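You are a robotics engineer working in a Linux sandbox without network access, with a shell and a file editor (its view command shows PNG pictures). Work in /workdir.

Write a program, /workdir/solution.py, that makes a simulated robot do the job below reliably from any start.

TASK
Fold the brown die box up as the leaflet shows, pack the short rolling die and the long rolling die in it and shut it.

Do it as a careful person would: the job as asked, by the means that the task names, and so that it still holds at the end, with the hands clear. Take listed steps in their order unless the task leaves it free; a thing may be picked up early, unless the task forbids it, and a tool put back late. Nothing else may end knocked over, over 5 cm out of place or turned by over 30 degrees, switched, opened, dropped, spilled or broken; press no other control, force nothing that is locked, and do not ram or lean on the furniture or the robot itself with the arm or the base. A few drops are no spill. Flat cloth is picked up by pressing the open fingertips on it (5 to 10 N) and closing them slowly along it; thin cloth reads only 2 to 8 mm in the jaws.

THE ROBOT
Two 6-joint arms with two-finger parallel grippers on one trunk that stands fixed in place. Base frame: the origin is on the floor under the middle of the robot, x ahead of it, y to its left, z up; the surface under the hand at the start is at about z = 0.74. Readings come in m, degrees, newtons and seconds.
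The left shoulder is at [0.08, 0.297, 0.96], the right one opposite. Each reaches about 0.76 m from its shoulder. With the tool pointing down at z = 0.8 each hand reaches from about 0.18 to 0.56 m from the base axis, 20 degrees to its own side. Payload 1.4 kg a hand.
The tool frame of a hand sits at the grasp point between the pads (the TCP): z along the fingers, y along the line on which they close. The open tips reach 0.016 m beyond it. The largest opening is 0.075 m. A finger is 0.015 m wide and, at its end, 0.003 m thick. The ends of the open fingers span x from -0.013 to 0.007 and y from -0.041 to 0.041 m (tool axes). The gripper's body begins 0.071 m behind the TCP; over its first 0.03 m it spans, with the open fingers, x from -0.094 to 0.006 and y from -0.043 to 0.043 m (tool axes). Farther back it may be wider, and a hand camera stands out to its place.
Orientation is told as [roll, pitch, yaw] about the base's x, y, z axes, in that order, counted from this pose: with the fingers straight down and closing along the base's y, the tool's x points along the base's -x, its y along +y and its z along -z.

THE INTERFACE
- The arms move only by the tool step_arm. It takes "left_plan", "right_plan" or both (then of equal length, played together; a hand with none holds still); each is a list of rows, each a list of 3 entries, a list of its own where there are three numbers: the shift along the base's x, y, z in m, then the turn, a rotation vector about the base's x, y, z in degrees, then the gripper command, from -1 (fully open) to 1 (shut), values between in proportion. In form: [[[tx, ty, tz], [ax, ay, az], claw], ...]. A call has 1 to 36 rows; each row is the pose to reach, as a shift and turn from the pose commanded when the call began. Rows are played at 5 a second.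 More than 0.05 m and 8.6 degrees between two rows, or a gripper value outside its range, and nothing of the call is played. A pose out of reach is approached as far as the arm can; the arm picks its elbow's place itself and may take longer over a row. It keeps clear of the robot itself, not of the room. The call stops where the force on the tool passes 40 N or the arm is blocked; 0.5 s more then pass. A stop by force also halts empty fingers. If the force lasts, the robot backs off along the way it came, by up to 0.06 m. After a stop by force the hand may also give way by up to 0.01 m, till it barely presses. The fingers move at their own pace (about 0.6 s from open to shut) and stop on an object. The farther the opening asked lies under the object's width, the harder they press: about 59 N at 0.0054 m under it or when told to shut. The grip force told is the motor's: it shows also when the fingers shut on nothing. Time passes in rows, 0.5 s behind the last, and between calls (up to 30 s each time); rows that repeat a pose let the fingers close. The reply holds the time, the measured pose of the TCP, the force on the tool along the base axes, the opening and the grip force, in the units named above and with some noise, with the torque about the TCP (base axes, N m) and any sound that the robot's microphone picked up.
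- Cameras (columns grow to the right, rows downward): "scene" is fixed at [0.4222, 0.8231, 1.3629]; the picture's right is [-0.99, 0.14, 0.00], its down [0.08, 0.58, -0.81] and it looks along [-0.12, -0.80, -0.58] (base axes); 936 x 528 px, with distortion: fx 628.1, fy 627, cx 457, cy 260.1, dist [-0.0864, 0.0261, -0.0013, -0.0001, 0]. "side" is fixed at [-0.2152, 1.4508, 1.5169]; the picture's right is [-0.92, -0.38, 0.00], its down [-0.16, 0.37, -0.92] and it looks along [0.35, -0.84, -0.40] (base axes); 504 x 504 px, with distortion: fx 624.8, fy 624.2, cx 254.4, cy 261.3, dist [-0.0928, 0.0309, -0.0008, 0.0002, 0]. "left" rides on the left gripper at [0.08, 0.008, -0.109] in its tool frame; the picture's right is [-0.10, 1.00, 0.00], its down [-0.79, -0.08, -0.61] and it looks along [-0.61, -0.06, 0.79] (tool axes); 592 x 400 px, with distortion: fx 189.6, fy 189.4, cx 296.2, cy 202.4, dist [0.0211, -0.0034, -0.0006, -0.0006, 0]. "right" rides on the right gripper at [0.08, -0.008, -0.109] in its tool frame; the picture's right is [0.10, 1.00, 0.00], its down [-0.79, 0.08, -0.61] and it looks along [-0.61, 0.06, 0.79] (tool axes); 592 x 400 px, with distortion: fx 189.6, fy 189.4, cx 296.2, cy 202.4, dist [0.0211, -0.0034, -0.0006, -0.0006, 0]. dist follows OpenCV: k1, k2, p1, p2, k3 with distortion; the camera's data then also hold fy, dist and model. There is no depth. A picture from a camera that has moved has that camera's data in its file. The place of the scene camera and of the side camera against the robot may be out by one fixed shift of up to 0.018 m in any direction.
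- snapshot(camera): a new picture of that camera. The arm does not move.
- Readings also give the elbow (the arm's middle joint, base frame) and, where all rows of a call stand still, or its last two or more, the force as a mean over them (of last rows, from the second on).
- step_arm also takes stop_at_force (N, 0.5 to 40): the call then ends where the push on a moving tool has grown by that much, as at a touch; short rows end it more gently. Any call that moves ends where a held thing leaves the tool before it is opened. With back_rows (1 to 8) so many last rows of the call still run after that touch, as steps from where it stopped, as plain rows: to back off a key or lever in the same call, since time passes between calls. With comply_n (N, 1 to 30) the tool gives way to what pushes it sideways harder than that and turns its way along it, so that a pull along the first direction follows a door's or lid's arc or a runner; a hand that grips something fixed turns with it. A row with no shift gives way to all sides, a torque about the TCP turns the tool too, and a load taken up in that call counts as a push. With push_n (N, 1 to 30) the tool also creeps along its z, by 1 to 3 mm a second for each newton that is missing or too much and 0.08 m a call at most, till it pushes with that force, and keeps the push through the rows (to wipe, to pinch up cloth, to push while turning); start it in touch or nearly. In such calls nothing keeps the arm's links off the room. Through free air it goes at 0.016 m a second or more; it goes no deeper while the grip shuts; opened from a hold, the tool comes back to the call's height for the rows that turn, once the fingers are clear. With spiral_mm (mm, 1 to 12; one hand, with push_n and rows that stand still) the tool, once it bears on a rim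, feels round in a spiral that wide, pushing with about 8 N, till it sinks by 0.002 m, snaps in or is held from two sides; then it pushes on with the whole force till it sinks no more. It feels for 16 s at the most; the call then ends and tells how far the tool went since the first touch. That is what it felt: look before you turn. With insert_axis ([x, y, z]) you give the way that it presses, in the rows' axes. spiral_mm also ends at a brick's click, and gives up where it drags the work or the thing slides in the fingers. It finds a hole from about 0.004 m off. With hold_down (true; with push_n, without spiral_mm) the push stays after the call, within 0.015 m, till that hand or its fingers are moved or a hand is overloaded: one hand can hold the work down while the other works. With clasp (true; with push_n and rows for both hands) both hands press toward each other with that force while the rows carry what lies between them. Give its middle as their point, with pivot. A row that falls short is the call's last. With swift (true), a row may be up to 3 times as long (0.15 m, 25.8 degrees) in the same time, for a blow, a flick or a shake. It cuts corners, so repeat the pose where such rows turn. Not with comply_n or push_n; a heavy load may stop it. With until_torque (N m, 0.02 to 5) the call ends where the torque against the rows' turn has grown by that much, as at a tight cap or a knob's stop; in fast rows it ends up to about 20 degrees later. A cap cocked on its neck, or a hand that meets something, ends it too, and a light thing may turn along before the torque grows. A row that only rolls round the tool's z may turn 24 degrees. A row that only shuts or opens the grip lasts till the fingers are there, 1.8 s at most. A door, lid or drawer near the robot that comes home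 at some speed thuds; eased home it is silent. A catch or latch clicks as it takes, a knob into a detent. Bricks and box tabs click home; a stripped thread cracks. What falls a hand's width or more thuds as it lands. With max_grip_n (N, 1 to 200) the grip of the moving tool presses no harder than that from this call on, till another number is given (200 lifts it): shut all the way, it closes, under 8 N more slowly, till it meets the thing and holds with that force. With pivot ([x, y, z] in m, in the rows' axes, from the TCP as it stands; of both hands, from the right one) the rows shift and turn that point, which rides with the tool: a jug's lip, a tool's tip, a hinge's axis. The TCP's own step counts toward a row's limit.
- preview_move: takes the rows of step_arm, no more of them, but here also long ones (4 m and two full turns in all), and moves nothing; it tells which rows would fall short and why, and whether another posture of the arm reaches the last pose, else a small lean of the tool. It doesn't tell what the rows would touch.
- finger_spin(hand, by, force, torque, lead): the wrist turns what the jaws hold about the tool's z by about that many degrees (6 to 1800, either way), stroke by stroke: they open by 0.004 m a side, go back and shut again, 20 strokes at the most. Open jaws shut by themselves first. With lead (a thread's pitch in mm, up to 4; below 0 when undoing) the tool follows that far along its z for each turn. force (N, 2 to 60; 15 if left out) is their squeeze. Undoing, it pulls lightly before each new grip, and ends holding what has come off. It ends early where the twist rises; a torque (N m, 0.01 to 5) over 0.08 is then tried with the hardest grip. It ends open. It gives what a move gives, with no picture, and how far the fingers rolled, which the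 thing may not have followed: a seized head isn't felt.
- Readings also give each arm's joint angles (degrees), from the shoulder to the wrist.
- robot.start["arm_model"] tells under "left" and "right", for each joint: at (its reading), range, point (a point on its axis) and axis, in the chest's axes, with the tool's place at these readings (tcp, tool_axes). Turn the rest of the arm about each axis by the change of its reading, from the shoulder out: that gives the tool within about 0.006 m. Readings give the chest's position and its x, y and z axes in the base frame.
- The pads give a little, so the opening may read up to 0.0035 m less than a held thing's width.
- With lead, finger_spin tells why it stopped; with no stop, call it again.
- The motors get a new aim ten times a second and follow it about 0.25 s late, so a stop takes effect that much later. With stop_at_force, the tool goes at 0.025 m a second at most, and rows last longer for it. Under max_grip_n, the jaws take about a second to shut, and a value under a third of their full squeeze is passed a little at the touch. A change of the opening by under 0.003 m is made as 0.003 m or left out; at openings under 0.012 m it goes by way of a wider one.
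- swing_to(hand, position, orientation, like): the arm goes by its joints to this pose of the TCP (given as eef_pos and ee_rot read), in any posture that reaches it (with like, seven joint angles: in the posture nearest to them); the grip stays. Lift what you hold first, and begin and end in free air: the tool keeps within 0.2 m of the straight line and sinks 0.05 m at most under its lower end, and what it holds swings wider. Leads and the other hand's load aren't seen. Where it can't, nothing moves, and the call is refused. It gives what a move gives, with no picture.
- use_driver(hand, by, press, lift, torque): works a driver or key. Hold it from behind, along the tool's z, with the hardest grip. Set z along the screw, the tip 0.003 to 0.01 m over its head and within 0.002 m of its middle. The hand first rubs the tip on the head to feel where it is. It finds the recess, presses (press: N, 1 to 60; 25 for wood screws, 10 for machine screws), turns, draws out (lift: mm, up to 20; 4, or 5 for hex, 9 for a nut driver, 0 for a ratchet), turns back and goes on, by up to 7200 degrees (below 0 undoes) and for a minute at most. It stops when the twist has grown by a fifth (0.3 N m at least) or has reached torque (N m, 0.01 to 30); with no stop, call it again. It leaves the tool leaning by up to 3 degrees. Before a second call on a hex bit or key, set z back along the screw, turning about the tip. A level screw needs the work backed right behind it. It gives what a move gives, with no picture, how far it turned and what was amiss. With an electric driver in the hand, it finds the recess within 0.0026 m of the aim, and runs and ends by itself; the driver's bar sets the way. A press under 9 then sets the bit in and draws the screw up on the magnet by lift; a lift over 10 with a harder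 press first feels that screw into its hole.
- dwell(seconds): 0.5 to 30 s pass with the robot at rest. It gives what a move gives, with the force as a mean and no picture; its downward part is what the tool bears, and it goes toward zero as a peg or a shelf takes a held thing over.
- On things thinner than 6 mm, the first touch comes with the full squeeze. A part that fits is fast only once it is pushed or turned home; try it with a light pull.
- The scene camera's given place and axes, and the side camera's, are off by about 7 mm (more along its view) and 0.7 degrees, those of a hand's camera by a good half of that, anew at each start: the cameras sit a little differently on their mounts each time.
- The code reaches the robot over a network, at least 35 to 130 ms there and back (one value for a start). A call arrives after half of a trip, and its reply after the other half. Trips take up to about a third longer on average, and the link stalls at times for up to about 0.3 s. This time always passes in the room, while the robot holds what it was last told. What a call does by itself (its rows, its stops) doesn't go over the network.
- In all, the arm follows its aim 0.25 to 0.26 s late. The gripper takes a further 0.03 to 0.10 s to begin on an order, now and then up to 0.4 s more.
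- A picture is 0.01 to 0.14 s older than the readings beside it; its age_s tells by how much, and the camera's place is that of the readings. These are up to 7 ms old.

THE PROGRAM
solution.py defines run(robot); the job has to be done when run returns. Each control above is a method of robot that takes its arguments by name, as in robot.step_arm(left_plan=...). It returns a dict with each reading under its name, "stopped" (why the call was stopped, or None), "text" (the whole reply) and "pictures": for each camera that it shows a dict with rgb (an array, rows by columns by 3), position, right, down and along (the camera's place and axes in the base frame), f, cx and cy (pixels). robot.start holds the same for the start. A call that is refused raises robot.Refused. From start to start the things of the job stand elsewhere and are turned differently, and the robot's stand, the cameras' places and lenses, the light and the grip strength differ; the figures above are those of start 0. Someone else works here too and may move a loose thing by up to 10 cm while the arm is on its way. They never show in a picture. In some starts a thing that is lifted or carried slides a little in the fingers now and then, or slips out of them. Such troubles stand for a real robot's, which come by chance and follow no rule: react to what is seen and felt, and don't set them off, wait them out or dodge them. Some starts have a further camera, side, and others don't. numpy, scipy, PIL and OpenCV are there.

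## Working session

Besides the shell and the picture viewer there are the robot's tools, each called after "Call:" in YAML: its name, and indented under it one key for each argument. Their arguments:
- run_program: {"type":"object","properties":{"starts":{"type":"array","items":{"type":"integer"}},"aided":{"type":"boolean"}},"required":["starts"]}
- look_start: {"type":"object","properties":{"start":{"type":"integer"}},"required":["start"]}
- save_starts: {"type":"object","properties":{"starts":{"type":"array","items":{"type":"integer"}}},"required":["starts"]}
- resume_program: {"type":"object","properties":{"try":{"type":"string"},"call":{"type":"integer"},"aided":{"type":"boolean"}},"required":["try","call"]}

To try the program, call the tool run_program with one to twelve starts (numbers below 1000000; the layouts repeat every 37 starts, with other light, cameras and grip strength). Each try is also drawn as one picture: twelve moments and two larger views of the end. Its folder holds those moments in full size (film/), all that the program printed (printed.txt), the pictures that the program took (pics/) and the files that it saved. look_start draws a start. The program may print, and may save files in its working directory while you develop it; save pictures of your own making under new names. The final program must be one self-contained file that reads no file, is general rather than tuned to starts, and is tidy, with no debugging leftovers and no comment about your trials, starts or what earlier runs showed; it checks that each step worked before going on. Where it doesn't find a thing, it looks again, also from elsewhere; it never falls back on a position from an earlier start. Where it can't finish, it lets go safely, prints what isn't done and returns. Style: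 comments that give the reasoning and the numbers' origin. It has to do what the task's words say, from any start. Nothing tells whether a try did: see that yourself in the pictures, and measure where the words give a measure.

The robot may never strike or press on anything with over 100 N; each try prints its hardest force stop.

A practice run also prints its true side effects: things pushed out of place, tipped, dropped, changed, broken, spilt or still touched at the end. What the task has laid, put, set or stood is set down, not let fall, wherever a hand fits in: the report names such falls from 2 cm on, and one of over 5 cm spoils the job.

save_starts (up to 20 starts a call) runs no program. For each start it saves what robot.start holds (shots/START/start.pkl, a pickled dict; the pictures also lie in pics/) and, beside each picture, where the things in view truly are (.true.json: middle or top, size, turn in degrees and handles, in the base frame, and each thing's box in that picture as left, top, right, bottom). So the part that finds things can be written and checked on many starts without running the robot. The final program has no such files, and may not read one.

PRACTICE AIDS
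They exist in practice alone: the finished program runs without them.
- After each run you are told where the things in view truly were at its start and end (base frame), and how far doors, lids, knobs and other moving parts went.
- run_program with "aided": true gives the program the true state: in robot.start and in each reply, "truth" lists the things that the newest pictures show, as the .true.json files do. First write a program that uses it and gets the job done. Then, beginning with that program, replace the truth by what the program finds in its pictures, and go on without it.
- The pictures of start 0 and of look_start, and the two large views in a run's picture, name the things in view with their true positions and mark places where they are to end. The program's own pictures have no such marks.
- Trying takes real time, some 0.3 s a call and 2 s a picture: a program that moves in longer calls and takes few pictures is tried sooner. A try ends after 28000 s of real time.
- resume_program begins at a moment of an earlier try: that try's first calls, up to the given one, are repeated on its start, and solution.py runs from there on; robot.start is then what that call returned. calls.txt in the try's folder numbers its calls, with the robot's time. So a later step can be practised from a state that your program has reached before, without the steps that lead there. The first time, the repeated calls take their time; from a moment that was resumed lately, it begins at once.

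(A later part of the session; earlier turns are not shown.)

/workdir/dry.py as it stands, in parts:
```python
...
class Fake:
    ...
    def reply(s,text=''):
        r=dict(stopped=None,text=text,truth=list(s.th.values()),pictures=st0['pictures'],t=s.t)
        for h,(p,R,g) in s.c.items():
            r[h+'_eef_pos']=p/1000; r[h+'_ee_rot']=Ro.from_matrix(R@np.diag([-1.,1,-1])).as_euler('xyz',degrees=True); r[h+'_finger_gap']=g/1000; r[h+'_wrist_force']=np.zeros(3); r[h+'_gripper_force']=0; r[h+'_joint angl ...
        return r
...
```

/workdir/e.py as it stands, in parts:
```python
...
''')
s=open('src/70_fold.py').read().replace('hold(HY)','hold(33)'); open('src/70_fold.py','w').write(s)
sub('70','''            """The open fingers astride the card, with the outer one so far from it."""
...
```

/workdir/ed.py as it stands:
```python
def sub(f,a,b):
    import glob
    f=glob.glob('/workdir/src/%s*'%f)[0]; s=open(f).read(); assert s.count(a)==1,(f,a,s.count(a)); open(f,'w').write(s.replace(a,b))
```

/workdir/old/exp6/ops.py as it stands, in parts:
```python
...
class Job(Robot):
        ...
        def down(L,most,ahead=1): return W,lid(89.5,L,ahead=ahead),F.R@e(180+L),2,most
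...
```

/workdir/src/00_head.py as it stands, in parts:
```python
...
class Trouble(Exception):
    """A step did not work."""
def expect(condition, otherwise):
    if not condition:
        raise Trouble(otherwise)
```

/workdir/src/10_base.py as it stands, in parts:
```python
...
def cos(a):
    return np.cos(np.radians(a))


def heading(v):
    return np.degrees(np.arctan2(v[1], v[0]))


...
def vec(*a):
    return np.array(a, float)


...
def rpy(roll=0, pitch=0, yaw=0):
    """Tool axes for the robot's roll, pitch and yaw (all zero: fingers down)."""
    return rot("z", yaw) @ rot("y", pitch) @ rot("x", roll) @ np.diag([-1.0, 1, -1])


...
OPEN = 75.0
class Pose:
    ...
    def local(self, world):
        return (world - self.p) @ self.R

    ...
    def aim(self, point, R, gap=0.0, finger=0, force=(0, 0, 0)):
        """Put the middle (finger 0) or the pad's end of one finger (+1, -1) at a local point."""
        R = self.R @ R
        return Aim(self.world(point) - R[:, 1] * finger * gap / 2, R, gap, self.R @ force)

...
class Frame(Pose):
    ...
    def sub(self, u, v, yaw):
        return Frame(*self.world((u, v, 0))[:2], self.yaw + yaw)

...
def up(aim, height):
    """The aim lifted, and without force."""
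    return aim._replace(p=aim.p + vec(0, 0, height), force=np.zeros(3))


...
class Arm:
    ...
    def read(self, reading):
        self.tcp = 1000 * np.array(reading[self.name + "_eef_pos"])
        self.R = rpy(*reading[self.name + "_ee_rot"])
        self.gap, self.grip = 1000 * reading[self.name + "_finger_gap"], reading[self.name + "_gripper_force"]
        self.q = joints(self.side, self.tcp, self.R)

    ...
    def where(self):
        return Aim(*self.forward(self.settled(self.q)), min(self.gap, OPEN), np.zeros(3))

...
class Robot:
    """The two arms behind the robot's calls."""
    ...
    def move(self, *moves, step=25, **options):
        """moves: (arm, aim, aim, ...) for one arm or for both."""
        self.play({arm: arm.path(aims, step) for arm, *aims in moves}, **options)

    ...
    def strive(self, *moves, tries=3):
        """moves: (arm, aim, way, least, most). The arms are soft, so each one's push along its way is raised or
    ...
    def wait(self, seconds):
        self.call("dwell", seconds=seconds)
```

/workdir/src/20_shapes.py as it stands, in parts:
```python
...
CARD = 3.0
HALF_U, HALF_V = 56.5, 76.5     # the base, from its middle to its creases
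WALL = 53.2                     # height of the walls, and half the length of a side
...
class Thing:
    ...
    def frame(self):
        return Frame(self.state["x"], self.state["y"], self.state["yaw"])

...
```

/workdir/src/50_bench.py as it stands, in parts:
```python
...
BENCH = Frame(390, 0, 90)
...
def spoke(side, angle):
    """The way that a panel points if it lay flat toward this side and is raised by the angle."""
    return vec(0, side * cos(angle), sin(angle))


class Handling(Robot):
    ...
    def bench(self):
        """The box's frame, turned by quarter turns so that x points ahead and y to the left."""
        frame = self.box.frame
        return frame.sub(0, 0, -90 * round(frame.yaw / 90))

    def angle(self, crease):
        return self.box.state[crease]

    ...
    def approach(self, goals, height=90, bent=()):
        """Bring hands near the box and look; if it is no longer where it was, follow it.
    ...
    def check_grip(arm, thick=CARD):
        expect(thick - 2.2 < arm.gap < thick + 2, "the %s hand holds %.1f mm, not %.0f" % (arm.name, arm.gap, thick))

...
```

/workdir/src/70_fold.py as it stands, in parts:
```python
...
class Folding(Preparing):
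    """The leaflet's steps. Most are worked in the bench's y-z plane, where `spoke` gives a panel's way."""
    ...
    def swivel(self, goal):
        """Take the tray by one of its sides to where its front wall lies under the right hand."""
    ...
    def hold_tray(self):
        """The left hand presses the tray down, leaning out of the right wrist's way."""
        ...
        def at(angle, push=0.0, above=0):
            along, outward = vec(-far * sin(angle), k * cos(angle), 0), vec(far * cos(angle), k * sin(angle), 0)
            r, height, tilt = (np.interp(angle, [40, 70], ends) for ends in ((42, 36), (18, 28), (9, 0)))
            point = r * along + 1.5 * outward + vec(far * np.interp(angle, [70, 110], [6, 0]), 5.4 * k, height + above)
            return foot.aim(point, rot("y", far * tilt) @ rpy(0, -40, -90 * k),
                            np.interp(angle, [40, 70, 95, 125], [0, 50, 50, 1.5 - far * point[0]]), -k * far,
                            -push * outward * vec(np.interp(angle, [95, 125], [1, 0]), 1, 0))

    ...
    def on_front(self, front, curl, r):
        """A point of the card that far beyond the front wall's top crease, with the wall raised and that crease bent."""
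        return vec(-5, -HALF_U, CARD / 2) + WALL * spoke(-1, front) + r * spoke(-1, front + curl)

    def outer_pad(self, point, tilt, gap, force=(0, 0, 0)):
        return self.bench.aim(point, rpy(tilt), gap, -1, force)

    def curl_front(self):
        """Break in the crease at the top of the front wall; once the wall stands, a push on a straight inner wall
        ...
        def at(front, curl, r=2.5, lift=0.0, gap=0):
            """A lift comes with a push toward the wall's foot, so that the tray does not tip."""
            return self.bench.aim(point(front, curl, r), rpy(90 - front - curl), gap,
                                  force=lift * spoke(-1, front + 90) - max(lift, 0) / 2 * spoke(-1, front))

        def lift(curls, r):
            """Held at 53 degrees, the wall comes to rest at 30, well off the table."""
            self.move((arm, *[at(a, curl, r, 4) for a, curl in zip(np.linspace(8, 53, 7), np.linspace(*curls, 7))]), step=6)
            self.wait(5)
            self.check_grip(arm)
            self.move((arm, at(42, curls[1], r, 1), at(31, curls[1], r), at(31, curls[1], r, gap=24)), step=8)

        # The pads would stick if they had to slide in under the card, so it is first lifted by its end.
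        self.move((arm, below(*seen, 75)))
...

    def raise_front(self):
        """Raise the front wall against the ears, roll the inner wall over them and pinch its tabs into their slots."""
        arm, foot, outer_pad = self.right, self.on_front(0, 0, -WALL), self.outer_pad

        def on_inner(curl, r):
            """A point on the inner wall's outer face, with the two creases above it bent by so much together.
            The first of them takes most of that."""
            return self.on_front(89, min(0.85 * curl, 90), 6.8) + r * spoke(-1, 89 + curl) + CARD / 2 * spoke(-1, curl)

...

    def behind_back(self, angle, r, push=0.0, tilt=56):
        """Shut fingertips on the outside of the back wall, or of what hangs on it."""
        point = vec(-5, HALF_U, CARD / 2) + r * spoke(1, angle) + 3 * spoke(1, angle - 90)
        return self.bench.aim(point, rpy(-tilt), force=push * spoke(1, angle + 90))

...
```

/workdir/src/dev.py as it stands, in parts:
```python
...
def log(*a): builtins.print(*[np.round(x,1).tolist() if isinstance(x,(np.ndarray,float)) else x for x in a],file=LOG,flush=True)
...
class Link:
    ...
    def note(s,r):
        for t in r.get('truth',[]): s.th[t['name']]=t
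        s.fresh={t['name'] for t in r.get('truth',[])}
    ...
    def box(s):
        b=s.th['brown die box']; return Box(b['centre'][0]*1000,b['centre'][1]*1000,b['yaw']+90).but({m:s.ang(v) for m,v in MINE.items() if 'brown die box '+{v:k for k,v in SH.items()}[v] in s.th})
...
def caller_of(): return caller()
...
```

```bash
cd /workdir && sed -n '/^# 9/,/^# 10/p' runs/055_start54/log.txt | cut -c1-150 | sed -n '36,130p' | grep -v "travel:2 $\|rest:4 $" | paste - - | sed 's/  */ /g; s/\t/ | /g'
```

```text
218 raise_front:54 r-3,-4,8 F=89 T=72 I=102 | 219 raise_front:51 r-4,-6,-13 
220 raise_front:52 r-3,-1,-12 g8.6 T=70 I=111 | 221 raise_front:53 r-2,1,12 g8.6 
222 raise_front:54 r-8,-5,-1 I=109 | 223 raise_front:55 
!! Could not raise and lock the front wall: the tabs have not clicked home. | 224 free:8 
225 free:10  | 229 release:4 
# 9 raise and lock the front wall t=535 |  look 442/18*346/24*345/25*442/18 y+3 T+30 I-109 Rs-5 r[-2,1,5]
236 travel:2 l-4,0,-4  |  look 425/23 y+4 T+30 I-109 Rs-5 l[-3,0,1]
239 hold_tray:7  | 240 press:1 l0,0,4 
241 raise_front:24 Lf=96 Rf=96 F=91 T=60 I=66 B=2 @=395,-13,3,91,2 | 242 raise_front:24 r-1,-41,-42 
243 raise_front:41 r3,-39,10 Ls=86 Rs=86 T=58 I=64 @=397,-11,0,92,0 | 244 raise_front:43 r3,-14,6 Lf=93 Rf=93 T=56
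245 raise_front:45  | 246 raise_front:46 r2,-30,7 Lf=95 Rf=95
247 raise_front:51 r0,-25,-4 T=54 | 248 raise_front:52 r3,-12,-2 Lf=89 Rf=89 F=86 I=62
249 raise_front:53 r-1,-16,8 Ls=84 Rs=84 | 250 raise_front:54 r-2,-36,-1 Lf=95 Rf=95 F=91 T=52
251 raise_front:51 r-1,-25,-3  | 252 raise_front:52 r0,-13,-2 Lf=89 Rf=89 F=85 I=60
253 raise_front:53 r-4,-19,0 Lf=93 Rf=93 F=90 | 254 raise_front:54 r-6,-36,-1 Lf=95 Rf=95
255 raise_front:51 r-2,-25,-3 T=50 | 256 raise_front:52 r-1,-13,-2 Lf=89 Rf=89 F=85
257 raise_front:53 r-4,-19,0 Lf=94 Rf=94 F=90 | 258 raise_front:54 r-6,-37,-1 
259 raise_front:55 r0,-6,2 Lf=87 Rf=87 F=52 | !! Could not raise and lock the front wall: the tabs have not clicked home.
260 free:8 r0,-5,2  | 261 free:10 
265 release:4 B=0 | # 9 raise and lock the front wall t=617
 look 407/43*320/16*407/43*402/45 y+8 F-6 T+51 I-59 r[-1,0,2] | 272 travel:2 l-4,0,-4 
 look 338/44 x+3 y+6 F-6 T+51 I-59 | 275 hold_tray:7 
276 press:1 l1,0,4 @=399,-12,0,92,0 | 277 raise_front:24 Lf=93 Rf=95 F=83 T=48 I=54
278 raise_front:24 g71.3 Lf=96 F=91 | 279 raise_front:41 r-2,-5,-14 Ls=87 Rs=87 Lf=89 Rf=89 F=88 T=63 I=87
280 raise_front:43 r-3,6,-3 g21.6 T=72 I=95 row 11 (right hand): the held thing left the tool | 281 raise_front:43 l4,-1,5 g8.6 F=90 I=109
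282 raise_front:45  | 283 raise_front:46 r0,-4,0 T=75 I=104
284 raise_front:51 r-1,-5,-5 Ls=89 Rs=89 | 285 raise_front:52 g9.4 T=78 I=102
286 raise_front:53 r5,2,0 g9.4 T=86 I=94 heard: click, click | 287 raise_front:54 r1,-4,-2 
288 raise_front:55 r2,-4,-3  | 289 free:8 
290 free:10  | 292 regain:3 
295 release:4  | 297 regain:3 
# 10 fold in the far back ear t=679 | 
```

```bash
cd /workdir && cp -r src old/src_055 && python3 - <<'E'
s=open('src/70_fold.py').read()
a=s.index('    def raise_front(self):'); b=s.index('    def behind_back(')
new='''    def roll_front(self):
        """Raise the front wall against the ears, and roll the inner wall over them."""
        arm, foot = self.right, self.on_front(0, 0, -WALL)

        def behind(angle, r, tilt, gap, push=0.0):
            """The outer finger behind the wall; the inner wall stays between the fingers."""
            return self.outer_pad(foot + r * spoke(-1, angle) + 2 * spoke(-1, angle - 90), tilt, gap,
                                  push * spoke(-1, angle + 90))

        def roll(curl):
            """The inner finger comes over the inner wall's edge and draws it down, bending the two creases above
            it by so much together; the first takes most of that. The outer finger stays well below the wall's top."""
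            point = (self.on_front(89, min(0.85 * curl, 90), 6.8) + CARD / 2 * spoke(-1, curl)
                     + np.interp(curl, [45, 100], [32, 39]) * spoke(-1, 89 + curl))
            width = point[1] + HALF_U + 2
            tilt = max(0, heading((width, point[2] - np.interp(curl, [80, 105], [38, 28]))))
            force = 0, np.interp(curl, [60, 100], [2.5, 1.5]), -np.interp(curl, [55, 70, 90, 120, 140], [0, 5, 8, 8, 5])
            return self.bench.aim(point, rpy(tilt), width / cos(tilt), 1, force)

        if self.angle("front") < 41:
            # The fingers open late, so as to pass over the ears.
            entry, low, gaps = [behind(39, 75, 20, 50), behind(15, 75, 40, 45)], 16, [40, 73]
        else:
            # The wall has been up before, and has sprung back half way.
            entry, low, gaps = [behind(48, 80, 25, 73), behind(33, 70, 40, 73)], 35, [73, 73]
        self.move((arm, *entry, *[behind(a, 44, np.interp(a, [60, 87], [40, 56]), np.interp(a, [20, 50], gaps),
                                         np.interp(a - low, [4, 29], [0, 4])) for a in np.linspace(low, 87, 12)]), step=6)
        self.note({"front": 51, "top": 52, "inner": 0})
        self.move((arm, *[roll(curl) for curl in np.linspace(42, 111, 13)]), step=5)
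        self.note({"inner": 30})
        # The sides lean outward a little, so the ears' corners stand above the wall. If the inner wall gets to lie
        # on them, friction holds them there until it slopes by some 30 degrees, and that takes up to 20 N.
        if arm.where().p[2] > arm.aim.p[2] + 5:
            expect(self.strive((arm, arm.aim, vec(0, 0, -1), 0, 15), tries=4)[0] < 6, "the inner wall jams on the ears")
        self.move((arm, *[roll(curl) for curl in np.linspace(117, 140, 5)]), step=5)
        self.note({"top": 56, "inner": 60})

    def lock_front(self):
        """Pinch the inner wall's tabs into their slots."""
        arm, foot = self.right, self.on_front(0, 0, -WALL)

        def pinch(height, gap, lift=0.0, push=0.0):
            return self.outer_pad(foot + vec(0, -2, height), 0, gap, (0, push, lift))

        # The tabs come over their slots when the wall is pinched near its foot and not pressed down.
        self.move((arm, pinch(14.5, 34, -4, 1.5), pinch(8.5, 24, -6), pinch(3.5, 22, -9), pinch(5.5, 22),
                   pinch(6.5, 14, 1), pinch(6.5, 0, 1), pinch(6.5, 0, 1)), step=4)
        self.wait(1)
        self.check_grip(arm, 3 * CARD)
        for grip in 10, 7, 12, 7, 10, 14, 7, 10:
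            # A hard grip springs wide open, so it is eased first.
            self.move((arm, *[up(arm.aim, 0)._replace(gap=15)] * 2), max_grip_n=8)
            if self.locked():
                break
            self.move((arm, pinch(30, 16)), step=6)
            self.move((arm, *[pinch(30, 0)] * 5), max_grip_n=grip)
            # Under a light grip the pads slide down the wall, and the inner one drags the tabs home. They fit their
            # slots only with the three plies just touching, and a grip often comes out much harder than its limit.
            if arm.grip < 30 and arm.gap < 3 * CARD + 2 and not self.locked():
                self.move((arm, pinch(30, 0, -14), pinch(6.5, 0, -21)), step=3)
                self.move((arm, pinch(6.5, 0)), step=6)
        self.move((arm, *[up(arm.aim, 0)._replace(gap=15)] * (arm.gap < 12)), max_grip_n=8) if arm.gap < 12 else None
        self.move((arm, arm.aim._replace(gap=30), pinch(78, 30)), step=8, max_grip_n=200)

    def locked(self):
        """Each of the two tabs clicks as it goes home, and nothing else does."""
        return self.heard.count("click") >= 2

    def raise_front(self):
        if not self.locked():
            self.swivel(BENCH)
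            self.approach(lambda: [(self.right, self.outer_pad(vec(-5, -HALF_U - 110, 112), 20, OPEN))], height=110,
                          bent=[("front", "top"), "inner"])
            self.hold_tray()
            if self.angle("front") < 20 or self.angle("top") + self.angle("inner") < 45:
                self.curl_front()
            self.roll_front()
            self.lock_front()
        expect(self.locked(), "the tabs have not clicked home")
        self.note({"front": 90, "top": 84, "inner": 96, "left front ear": 90, "right front ear": 90,
                   "left side": 89, "right side": 89})

'''
s=s[:a]+new+s[b:]
old_loop=s[s.index('        for grip in 10, 7, 12'):s.index('    def locked(self)')]
s=s.replace(old_loop,'''        ease()
        for grip in 10, 7, 12, 7, 10, 14, 7, 10:
            if self.locked():
                break
            self.move((arm, pinch(30, 16)), step=6)
            self.move((arm, *[pinch(30, 0)] * 5), max_grip_n=grip)
            # Under a light grip the pads slide down the wall, and the inner one drags the tabs home. They fit their
            # slots only with the three plies just touching, and a grip often comes out much harder than its limit.
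            if arm.grip < 30 and arm.gap < 3 * CARD + 2 and not self.locked():
                self.move((arm, pinch(30, 0, -14), pinch(6.5, 0, -21)), step=3)
                self.move((arm, pinch(6.5, 0)), step=6)
            ease()
        self.move((arm, arm.aim._replace(gap=30), pinch(78, 30)), step=8, max_grip_n=200)

''')
s=s.replace('''        # The tabs come over their slots when''','''        def ease():
            """Without a limit, a hard grip would spring wide open."""
            self.move((arm, *[up(arm.aim, 0)._replace(gap=15)] * 2), max_grip_n=8)

        # The tabs come over their slots when''')
s=s.replace('''            self.move((arm, at(42, curls[1], r, 1), at(31, curls[1], r), at(31, curls[1], r, gap=24)), step=8)
''','''            self.move((arm, at(42, curls[1], r, 1), at(31, curls[1], r), at(31, curls[1], r, gap=24)), step=8)
            self.note({"front": 31, "top": curls[1]})
''')
open('src/70_fold.py','w').write(s)
E
cat > e5.py <<'E'
def tips(self):
    arm=self.right; w=arm.where(); B=self.link.box().frame.sub(0,0,-90)
    return ['tips',*[B.local(w.p+w.R[:,1]*f*w.gap/2)[1:].round().astype(int).tolist() for f in(-1,1)],'g%.1f %.0fN'%(arm.gap,arm.grip),np.round(self.reply['right_wrist_force']).astype(int).tolist()]
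_mv=Robot.move
def mv(s,*a,**k):
    _mv(s,*a,**k)
    if caller_of().split(':')[0] in('roll_front','lock_front'): log('       ',*tips(s))
Robot.move=mv
_caller=caller
def caller():
    f=sys._getframe(2); names=[]
    while f:
        if f.f_code.co_name not in('mv','caller_of','call','send','play','<lambda>','move','wait','take','<listcomp>','strive','work','go','run','traced','timed','<module>','look','locate','approach','step','wrapped'): return f.f_code.co_name+':'+str(f.f_lineno-f.f_code.co_firstlineno)
        f=f.f_back
    return '?'
E
python3 mk.py last=9 fails=3 055_start54 9 055_start57 9 e5.py; python3 mk.py >/dev/null; python3 dry.py 1003 1018 2>&1 | tail -12; python3 mk.py last=9 fails=3 055_start54 9 055_start57 9 e5.py
```

```text
/workdir/runs/055_start54 call 180 release:4 step_arm
/workdir/runs/055_start57 call 170 release:4 step_arm
1003 T829 ce [395.0, 40.0] 0 | 2 travel:2 c18 BODY | 2 travel:2 c16 BODY | 2 clamp:3 c15 BODY | 8 prise:24 c12 body/finger@6 | 11 fold_ear:30 c21 finger/body@35 | 11 fold_ear:30 c19 finger/body@0 | 19 tuck_flap:28 c17 finger/finger@1 | 19 tuck_flap:30 c13 finger/finger@1 | 19 tuck_flap:30 c9 finger/finger@1 | 19 tuck_flap:30 c8 finger/finger@0
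1018 T789 ce [395.0, 40.0] 180 | 3 straighten:21 c21 BODY | 8 prise:24 c12 body/finger@6 | 11 fold_ear:30 c21 finger/body@35 | 11 fold_ear:30 c19 finger/body@0 | 19 tuck_flap:28 c17 finger/finger@1 | 19 tuck_flap:30 c13 finger/finger@1 | 19 tuck_flap:30 c9 finger/finger@1 | 19 tuck_flap:30 c8 finger/finger@0
/workdir/runs/055_start54 call 180 release:4 step_arm
/workdir/runs/055_start57 call 170 release:4 step_arm
```

Call:
resume_program:
  try: "055_start57"
  call: 170
  aided: true

```text
start 57: the program ran to its end; ended at 493 s after 51 calls; force stops 0; side effects: none; picture: runs/059_start57/film.png
truly, at the start (base frame, m): brown die box middle [0.469, -0.079, 0.741], turned -109.0 degrees; short rolling die middle [0.556, 0.139, 0.748], turned 37.0 degrees; brown die box inside top [0.47, -0.08, 0.743], turned -109.0 degrees; long rolling die middle [0.566, -0.327, 0.748], turned -11.0 degrees
truly, at the end (base frame, m): brown die box middle [0.388, -0.01, 0.741], turned 0.0 degrees; short rolling die middle [0.34, 0.437, 0.748], turned 0.0 degrees; brown die box inside top [0.388, -0.009, 0.743], turned 0.0 degrees; long rolling die middle [0.566, -0.327, 0.748], turned -11.0 degrees; brown die box lid flap middle [0.387, 0.224, 0.742], turned to -0.0 degrees (shut 90.0, open 0.0); brown die box left lid wing middle [0.297, 0.154, 0.742], turned to 0.1 degrees (shut 90.0, open 0.0); brown die box lid middle [0.387, 0.151, 0.742], turned to -0.3 degrees (shut 90.0, open 0.0); brown die box left back ear middle [0.31, 0.072, 0.768], turned to -0.9 degrees (shut 90.0, open 0.0); brown die box wall top middle [0.388, -0.064, 0.795], turned to 80.7 degrees (shut 90.0, open 0.0); brown die box right lid wing middle [0.478,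 0.154, 0.742], turned to 0.0 degrees (shut 90.0, open 0.0); brown die box left front ear middle [0.34, -0.064, 0.769], turned to 89.6 degrees (shut 90.0, open 0.0); brown die box front wall middle [0.388, -0.067, 0.768], turned to 89.5 degrees (shut 90.0, open 0.0); brown die box inner wall middle [0.388, -0.06, 0.769], turned to 98.5 degrees (shut 90.0, open 0.0); brown die box back wall middle [0.388, 0.073, 0.742], turned to 0.2 degrees (shut 90.0, open 0.0); brown die box right front ear middle [0.436, -0.064, 0.769], turned to 89.6 degrees (shut 90.0, open 0.0); brown die box right back ear middle [0.465, 0.072, 0.768], turned to -0.9 degrees (shut 90.0, open 0.0)
truly, parts that move: brown die box inner wall turns from 90 (shut) to 0 (open) degrees: 5.4 at the start, -7.3 to 109.8 on the way, 98.5 at the end; brown die box wall top turns from 90 (shut) to 0 (open) degrees: 18.5 at the start, 7.2 to 101.4 on the way, 80.7 at the end; brown die box right front ear turns from 90 (shut) to 0 (open) degrees: 90.9 at the start, 89.5 to 106.4 on the way, 89.6 at the end; brown die box left front ear turns from 90 (shut) to 0 (open) degrees: 90.5 at the start, 89.5 to 107 on the way, 89.6 at the end; brown die box right side turns from 90 (shut) to 0 (open) degrees: 82.5 at the start, 82.4 to 89 on the way, 88.8 at the end; brown die box left side turns from 90 (shut) to 0 (open) degrees: 78.6 at the start, 78.6 to 89.1 on the way, 88.8 at the end; brown die box front wall turns from 90 (shut) to 0 (open) degrees: 0 at the start, 0 to 91.6 on the way, 89.5 at the end; brown die box back wall turns from 90 (shut) to 0 (open) degrees: -0.1 at the start, -0.1 to 0.4 on the way, 0.2 at the end
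```

```bash
cd /workdir && cat > lg.sh <<'E'
sed -n "/${2:-curled}/,\$p" runs/$1/log.txt | cut -c1-160 | awk '/^ +tips/{sub(/^ +/,""); printf "   %s", $0; next}{printf "\n%s", $0}' | grep -v "travel:2 $\|rest:4 $"; echo
E
sh lg.sh 059_start57
```

```text
   curled =91 Lb=-1 Rb=-1 F=35 T=59 I=-1 B=0 Lid=0 Lw=0 Rw=0
196 roll_front:25 g71.4 Lf=102 Rf=100 F=91 T=53   tips [-56, 45] [-15, 103] g71.4 1N [1, -6, 5]
197 roll_front:28 r1,-9,16 Ls=85 Rs=85 Lf=107 Rf=106 T=61 I=30   tips [-59, 44] [-15, 59] g47.0 0N [-4, -10, 16]
198 roll_front:33 r1,-9,16    tips [-60, 44] [-15, 59] g47.0 0N [-3, -8, 15]
199 roll_front:33 r1,-9,16 I=35   tips [-59, 44] [-15, 58] g47.0 0N [0, -7, 20]
200 roll_front:33 r2,-9,14 Lf=105 Rf=104 T=53 I=49   tips [-60, 42] [-15, 57] g47.0 0N [1, -8, 24]
201 roll_front:33 r1,-9,-3 Ls=88 Rs=88 Lf=94 Rf=93 T=65 I=66   tips [-60, 26] [-14, 39] g47.4 0N [1, -4, 13]
202 roll_front:34 r-7,-7,-16 Lf=90 Rf=90 F=89 T=89 I=64   tips [-58, 10] [-24, 9] g33.6 3N [-6, -6, -1]
203 lock_front:12 r-9,0,-3 g21.8 T=77 I=90 @=388,-11,1,90,0 row 7 (right hand): the held thing left the tool
204 lock_front:12 l2,-4,8 r-6,-6,-3 g8.6 T=70 I=110   tips [-58, 5] [-49, 5] g8.6 50N [5, 4, 0]
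205 lock_front:14 
206 ease:2 r-3,-4,-3 T=77 I=102
207 lock_front:20 r-2,-10,-10 T=80 I=100   tips [-58, 22] [-42, 22] g15.7 1N [-1, -2, -4]
208 lock_front:21 r0,-5,-9 g9.0  heard: click, click   tips [-58, 23] [-49, 23] g9.0 25N [5, 4, 0]
209 ease:2 r-1,-5,-9 
210 lock_front:28 r4,-1,-5 I=98   tips [-49, 75] [-19, 74] g30.1 0N [0, -1, -3]
211 free:8 r4,-1,-5 
212 free:10 r4,-1,-5 
213 travel:2 r4,-1,-4 
214 regain:3 
217 release:4 
219 regain:3 
END [] Ls=89 Rs=89 Lf=90 Rf=90 Lb=-1 Rb=-1 F=90 T=81 I=98 B=0 Lid=0 Lw=0 Rw=0 Fl=0 @=388,-10,0,90,0 short=340,437,0,0,0 long=566,-327,0,-11,0
```

```bash
cd /workdir && python3 - <<'E'
from ed import sub
sub('70','vec(0, 0, -1), 0, 15), tries=4)','vec(0, 0, -1), 0, 19), tries=5)')
sub('70','and that takes up to 20 N.','which takes up to 25 N.')
E
cp e5.py e6.py; cat >> e6.py <<'E'
_strive=Robot.strive; N=[0]
def strive(s,*m,**k):
    if k.get('tries')==5:
        N[0]+=1
        if N[0]==1: return [20]
    return _strive(s,*m,**k)
Robot.strive=strive
_lock=Folding.lock_front
def lock(s):
    N[0]+=1
    if N[0]==1: raise Trouble('test')
    _lock(s)
Folding.lock_front=lock
E
python3 mk.py last=9 fails=3 055_start54 9 055_start57 9 e6.py
```

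```text
/workdir/runs/055_start54 call 180 release:4 step_arm
/workdir/runs/055_start57 call 170 release:4 step_arm
```

Call:
resume_program:
  try: "055_start57"
  call: 170
  aided: true

```text
start 57: the program ran to its end; ended at 518 s after 56 calls; force stops 0; side effects: die box is still touched; picture: runs/060_start57/film.png
truly, at the start (base frame, m): brown die box middle [0.469, -0.079, 0.741], turned -109.0 degrees; short rolling die middle [0.556, 0.139, 0.748], turned 37.0 degrees; brown die box inside top [0.47, -0.08, 0.743], turned -109.0 degrees; long rolling die middle [0.566, -0.327, 0.748], turned -11.0 degrees
truly, at the end (base frame, m): brown die box middle [0.391, -0.008, 0.741], turned 0.0 degrees; short rolling die middle [0.34, 0.437, 0.748], turned 0.0 degrees; brown die box inside top [0.391, -0.007, 0.743], turned 0.0 degrees; long rolling die middle [0.566, -0.327, 0.748], turned -11.0 degrees; brown die box wall top middle [0.391, -0.062, 0.795], turned to 86.1 degrees (shut 90.0, open 0.0); brown die box back wall middle [0.391, 0.075, 0.741], turned to 0.3 degrees (shut 90.0, open 0.0); brown die box inner wall middle [0.391, -0.058, 0.769], turned to 93.1 degrees (shut 90.0, open 0.0); brown die box front wall middle [0.391, -0.065, 0.768], turned to 89.5 degrees (shut 90.0, open 0.0); brown die box left front ear middle [0.343, -0.062, 0.768], turned to 89.6 degrees (shut 90.0, open 0.0); brown die box left back ear middle [0.313, 0.074, 0.768], turned to -0.9 degrees (shut 90.0, open 0.0); brown die box left side middle [0.314, -0.008, 0.768], turned to 89.1 degrees (shut 90.0, open 0.0); brown die box right front ear middle [0.438, -0.062, 0.768], turned to 89.6 degrees (shut 90.0, open 0.0); brown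 die box right back ear middle [0.468, 0.074, 0.768], turned to -0.9 degrees (shut 90.0, open 0.0); brown die box right side middle [0.468, -0.008, 0.768], turned to 89.1 degrees (shut 90.0, open 0.0); brown die box lid middle [0.391, 0.153, 0.742], turned to -0.1 degrees (shut 90.0, open 0.0); brown die box left lid wing middle [0.3, 0.156, 0.742], turned to 0.1 degrees (shut 90.0, open 0.0)
truly, parts that move: brown die box inner wall turns from 90 (shut) to 0 (open) degrees: 5.4 at the start, -6.8 to 111 on the way, 93.1 at the end; brown die box wall top turns from 90 (shut) to 0 (open) degrees: 18.5 at the start, 7.8 to 99.8 on the way, 86.1 at the end; brown die box right front ear turns from 90 (shut) to 0 (open) degrees: 90.9 at the start, 89.4 to 104.4 on the way, 89.6 at the end; brown die box left front ear turns from 90 (shut) to 0 (open) degrees: 90.5 at the start, 89.4 to 105.7 on the way, 89.6 at the end; brown die box right side turns from 90 (shut) to 0 (open) degrees: 82.5 at the start, 82.4 to 90 on the way, 89.1 at the end; brown die box left side turns from 90 (shut) to 0 (open) degrees: 78.6 at the start, 78.6 to 90 on the way, 89.1 at the end; brown die box front wall turns from 90 (shut) to 0 (open) degrees: 0 at the start, 0 to 91.6 on the way, 89.5 at the end; brown die box back wall turns from 90 (shut) to 0 (open) degrees: -0.1 at the start, -0.1 to 0.3 on the way, 0.3 at the end
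Could not raise and lock the front wall: the inner wall jams on the ears.
```

Call:
resume_program:
  try: "055_start54"
  call: 180
  aided: true

```text
start 54: the program ran to its end; ended at 561 s after 72 calls; force stops 0; side effects: none; picture: runs/061_start54/film.png
truly, at the start (base frame, m): brown die box middle [0.417, 0.073, 0.741], turned -89.0 degrees; short rolling die middle [0.523, 0.26, 0.748], turned -131.0 degrees; brown die box inside top [0.419, 0.073, 0.743], turned -89.0 degrees; long rolling die middle [0.256, -0.208, 0.748], turned 5.0 degrees; brown die box right front ear middle [0.336, -0.031, 0.741], turned to -0.0 degrees (shut 90.0, open 0.0); brown die box right side middle [0.419, -0.03, 0.741], turned to -0.0 degrees (shut 90.0, open 0.0); brown die box inner wall middle [0.274, 0.071, 0.741], turned to -0.0 degrees (shut 90.0, open 0.0); brown die box wall top middle [0.304, 0.071, 0.741], turned to -0.0 degrees (shut 90.0, open 0.0); brown die box front wall middle [0.334, 0.072, 0.741], turned to -0.0 degrees (shut 90.0, open 0.0); brown die box right back ear middle [0.501, -0.029, 0.741], turned to 0.0 degrees (shut 90.0, open 0.0); brown die box left front ear middle [0.333, 0.175, 0.741], turned to -0.0 degrees (shut 90.0, open 0.0); brown die box back wall middle [0.5, 0.074, 0.741], turned to -0.0 degrees (shut 90.0, open 0.0); brown die box left side middle [0.415, 0.176, 0.741], turned to -0.0 degrees (shut 90.0, open 0.0); brown die box right lid wing middle [0.582, -0.015, 0.741], turned to 0.0 degrees (shut 90.0, open 0.0); leaflet middle [0.632, -0.266, 0.873], turned -95.0 degrees
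truly, at the end (base frame, m): brown die box middle [0.395, -0.016, 0.742], turned 0.0 degrees; short rolling die middle [0.337, 0.433, 0.748], turned -180.0 degrees; brown die box inside top [0.395, -0.014, 0.743], turned 0.0 degrees; long rolling die middle [0.348, -0.42, 0.748], turned 0.0 degrees; brown die box lid flap middle [0.394, 0.219, 0.742], turned to -0.0 degrees (shut 90.0, open 0.0); brown die box left lid wing middle [0.303, 0.147, 0.742], turned to 0.2 degrees (shut 90.0, open 0.0); brown die box lid middle [0.394, 0.145, 0.742], turned to -0.1 degrees (shut 90.0, open 0.0); brown die box left back ear middle [0.317, 0.066, 0.768], turned to -0.2 degrees (shut 90.0, open 0.0); brown die box wall top middle [0.396, -0.069, 0.795], turned to 80.2 degrees (shut 90.0, open 0.0); brown die box left front ear middle [0.348, -0.07, 0.769], turned to 89.6 degrees (shut 90.0, open 0.0); brown die box right lid wing middle [0.485, 0.149, 0.742], turned to 0.1 degrees (shut 90.0, open 0.0); brown die box front wall middle [0.396, -0.073, 0.768], turned to 89.5 degrees (shut 90.0, open 0.0); brown die box inner wall middle [0.396, -0.066, 0.769], turned to 99.0 degrees (shut 90.0, open 0.0); leaflet middle [0.632, -0.266, 0.873], turned -95.0 degrees; brown die box back wall middle [0.395, 0.067, 0.742], turned to 0.0 degrees (shut 90.0, open 0.0); brown die box right front ear middle [0.443, -0.069, 0.769], turned to 89.6 degrees (shut 90.0, open 0.0)
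truly, parts that move: brown die box right front ear turns from 90 (shut) to 0 (open) degrees: -0 at the start, -0 to 106 on the way, 89.6 at the end; brown die box right side turns from 90 (shut) to 0 (open) degrees: -0 at the start, -0 to 89.9 on the way, 88.8 at the end; brown die box inner wall turns from 90 (shut) to 0 (open) degrees: -0 at the start, -6.6 to 113 on the way, 99 at the end; brown die box wall top turns from 90 (shut) to 0 (open) degrees: -0 at the start, -0 to 102.3 on the way, 80.2 at the end; brown die box front wall turns from 90 (shut) to 0 (open) degrees: -0 at the start, -0 to 90.7 on the way, 89.5 at the end; brown die box right back ear turns from 90 (shut) to 0 (open) degrees: 0 at the start, -1 to 0 on the way, -0.4 at the end; brown die box left front ear turns from 90 (shut) to 0 (open) degrees: -0 at the start, -0 to 106.1 on the way, 89.6 at the end; brown die box back wall turns from 90 (shut) to 0 (open) degrees: -0 at the start, -0.2 to 2.4 on the way, 0 at the end
Could not raise and lock the front wall: test.
```

```bash
cd /workdir && sh lg.sh 060_start57; sh lg.sh 061_start54
```

```text
   curled =91 Lb=-1 Rb=-1 F=34 T=58 I=0 B=0 Lid=0 Lw=0 Rw=0 
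196 roll_front:25 Lf=102 Rf=100 F=92 T=52   tips [-55, 45] [-15, 104] g71.7 1N [-4, -4, 3]
197 roll_front:28 r0,-8,16 Ls=84 Rs=84 Lf=106 Rf=104 T=59 I=34   tips [-59, 44] [-15, 59] g47.0 0N [-4, -10, 15]
!! Could not raise and lock the front wall: the inner wall jams on the ears.
198 free:8 r1,-3,8 Lf=91 Rf=92 F=76 I=13
199 free:10 F=50
203 release:4 
# 9 raise and lock the front wall t=473
   look 295/7*293/9*293/8*295/7 y+6 F-5 T-11 I+17 Rf-5 r[0,0,2]
   look 251/21 y+5 F-5 T-11 I+17 Rf-5
213 hold_tray:7 l-4,0,-4 
214 press:1 l0,-2,5 
215 roll_front:25 Lf=99 Rf=99 F=91 T=55   tips [-56, 45] [-14, 107] g74.9 0N [0, -3, 4]
216 roll_front:28 r-5,-2,-15 Ls=89 Rs=89 Lf=89 Rf=89 F=88 T=88 I=46   tips [-56, 13] [-10, 27] g47.7 2N [-3, -2, 3]
217 roll_front:34 r-6,-5,-12 g32.6 T=97 I=56   tips [-57, 15] [-24, 14] g32.6 2N [2, -1, 0]
218 lock_front:12 r-4,0,-2 g8.3 F=90 T=69 I=111   tips [-57, 6] [-49, 6] g8.3 53N [5, 5, -3]
219 lock_front:14 
220 ease:2 I=107
221 lock_front:20 r-3,-5,-5    tips [-57, 27] [-42, 27] g15.4 0N [0, -2, -4]
222 lock_front:21 g10.9    tips [-58, 28] [-47, 28] g10.9 6N [4, 5, 0]
223 lock_front:25 g9.3 T=87 I=94 heard: click, click   tips [-56, 11] [-47, 11] g9.3 18N [1, 2, 25]
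224 lock_front:26 g9.0    tips [-58, 7] [-49, 7] g9.0 18N [-3, -1, 2]
225 ease:2 
226 lock_front:28    tips [-53, 78] [-22, 78] g30.1 0N [0, -2, -3]
END [] Ls=89 Rs=89 Lf=90 Rf=90 Lb=-1 Rb=-1 F=90 T=86 I=93 B=0 Lid=0 Lw=0 Rw=0 Fl=0 @=391,-8,0,90,0 short=340,437,0,0,0 long=566,-327,0,-11,0


   curled =92 Lb=-1 Rb=-1 F=32 T=60 I=0 B=0 Lid=0 Lw=0 Rw=0 
206 roll_front:25 g71.3 Lf=98 Rf=97 F=91 T=53   tips [-54, 44] [-14, 103] g71.3 1N [2, -4, 3]
207 roll_front:28 r-8,-4,-17 Ls=89 Rs=89 Lf=89 Rf=89 F=87 T=86 I=49   tips [-54, 12] [-9, 25] g47.5 1N [-2, 0, 2]
208 roll_front:34 r-8,-6,-16 g33.1 F=89 T=96 I=57   tips [-56, 11] [-23, 10] g33.1 3N [-6, -6, 0]
!! Could not raise and lock the front wall: test.
209 free:8 r-6,-2,-13 F=86 T=84 I=41
210 free:10 r-6,-3,-30 Ls=80 Rs=80 F=80 T=36 I=61 B=2 @=395,-13,3,90,2
211 travel:2 r5,4,2 F=49 T=48 I=41 B=0 @=396,-13,1,91,0 row 4 (right hand): the held thing left the tool
212 travel:2 l4,-1,5 r0,1,4 
213 regain:3 
216 release:4 
218 regain:3 
# 9 raise and lock the front wall t=498
   look 519/19*519/19*518/21*515/22 y+5 I+8 Ls+5 r[-1,0,3]
   look 436/41 y+4 I+8 Ls+5
227 hold_tray:7 l-3,1,-4 
228 press:1 l1,-1,4 
229 roll_front:25 Lf=106 Rf=106 F=90 I=36   tips [-56, 44] [-14, 107] g74.9 1N [2, -3, 3]
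230 roll_front:28 r-7,-3,-17 Ls=88 Rs=88 Lf=89 Rf=89 F=87 T=74 I=61   tips [-56, 11] [-11, 25] g47.2 0N [-5, -2, 1]
231 roll_front:34 r-7,-5,-16 g32.8 T=79 I=74   tips [-57, 11] [-24, 10] g32.8 2N [-8, -8, 0]
232 lock_front:12 r-9,0,-2 g21.6 F=89 T=72 I=103 @=395,-15,0,90,0 row 9 (right hand): the held thing left the tool
233 lock_front:12 l4,-1,6 g8.3 T=67 I=113   tips [-57, 6] [-49, 6] g8.3 60N [4, 4, -1]
234 lock_front:14 
235 ease:2 T=70 I=105
236 lock_front:20 r-2,-5,-7    tips [-57, 25] [-42, 24] g15.5 0N [2, 0, -4]
237 lock_front:21 r0,-1,-7 g8.6 I=110   tips [-57, 25] [-49, 25] g8.6 24N [3, 4, 0]
238 lock_front:25 r-3,-1,13 g9.0 T=80 I=100 heard: click, click   tips [-56, 21] [-47, 21] g9.0 24N [0, 1, 31]
239 lock_front:26 r0,0,14 g9.0    tips [-56, 22] [-47, 22] g9.0 24N [2, 2, 12]
240 ease:2 r0,0,16 
241 lock_front:28    tips [-50, 77] [-20, 77] g29.9 0N [4, 1, -2]
242 free:8 
243 free:10 
245 regain:3 
248 release:4 
250 regain:3 
END [] Ls=89 Rs=89 Lf=90 Rf=90 Lb=0 Rb=0 F=90 T=80 I=99 B=0 Lid=0 Lw=0 Rw=0 Fl=0 @=395,-16,1,90,0 short=337,433,0,0,0 long=348,-420,0,0,0
```

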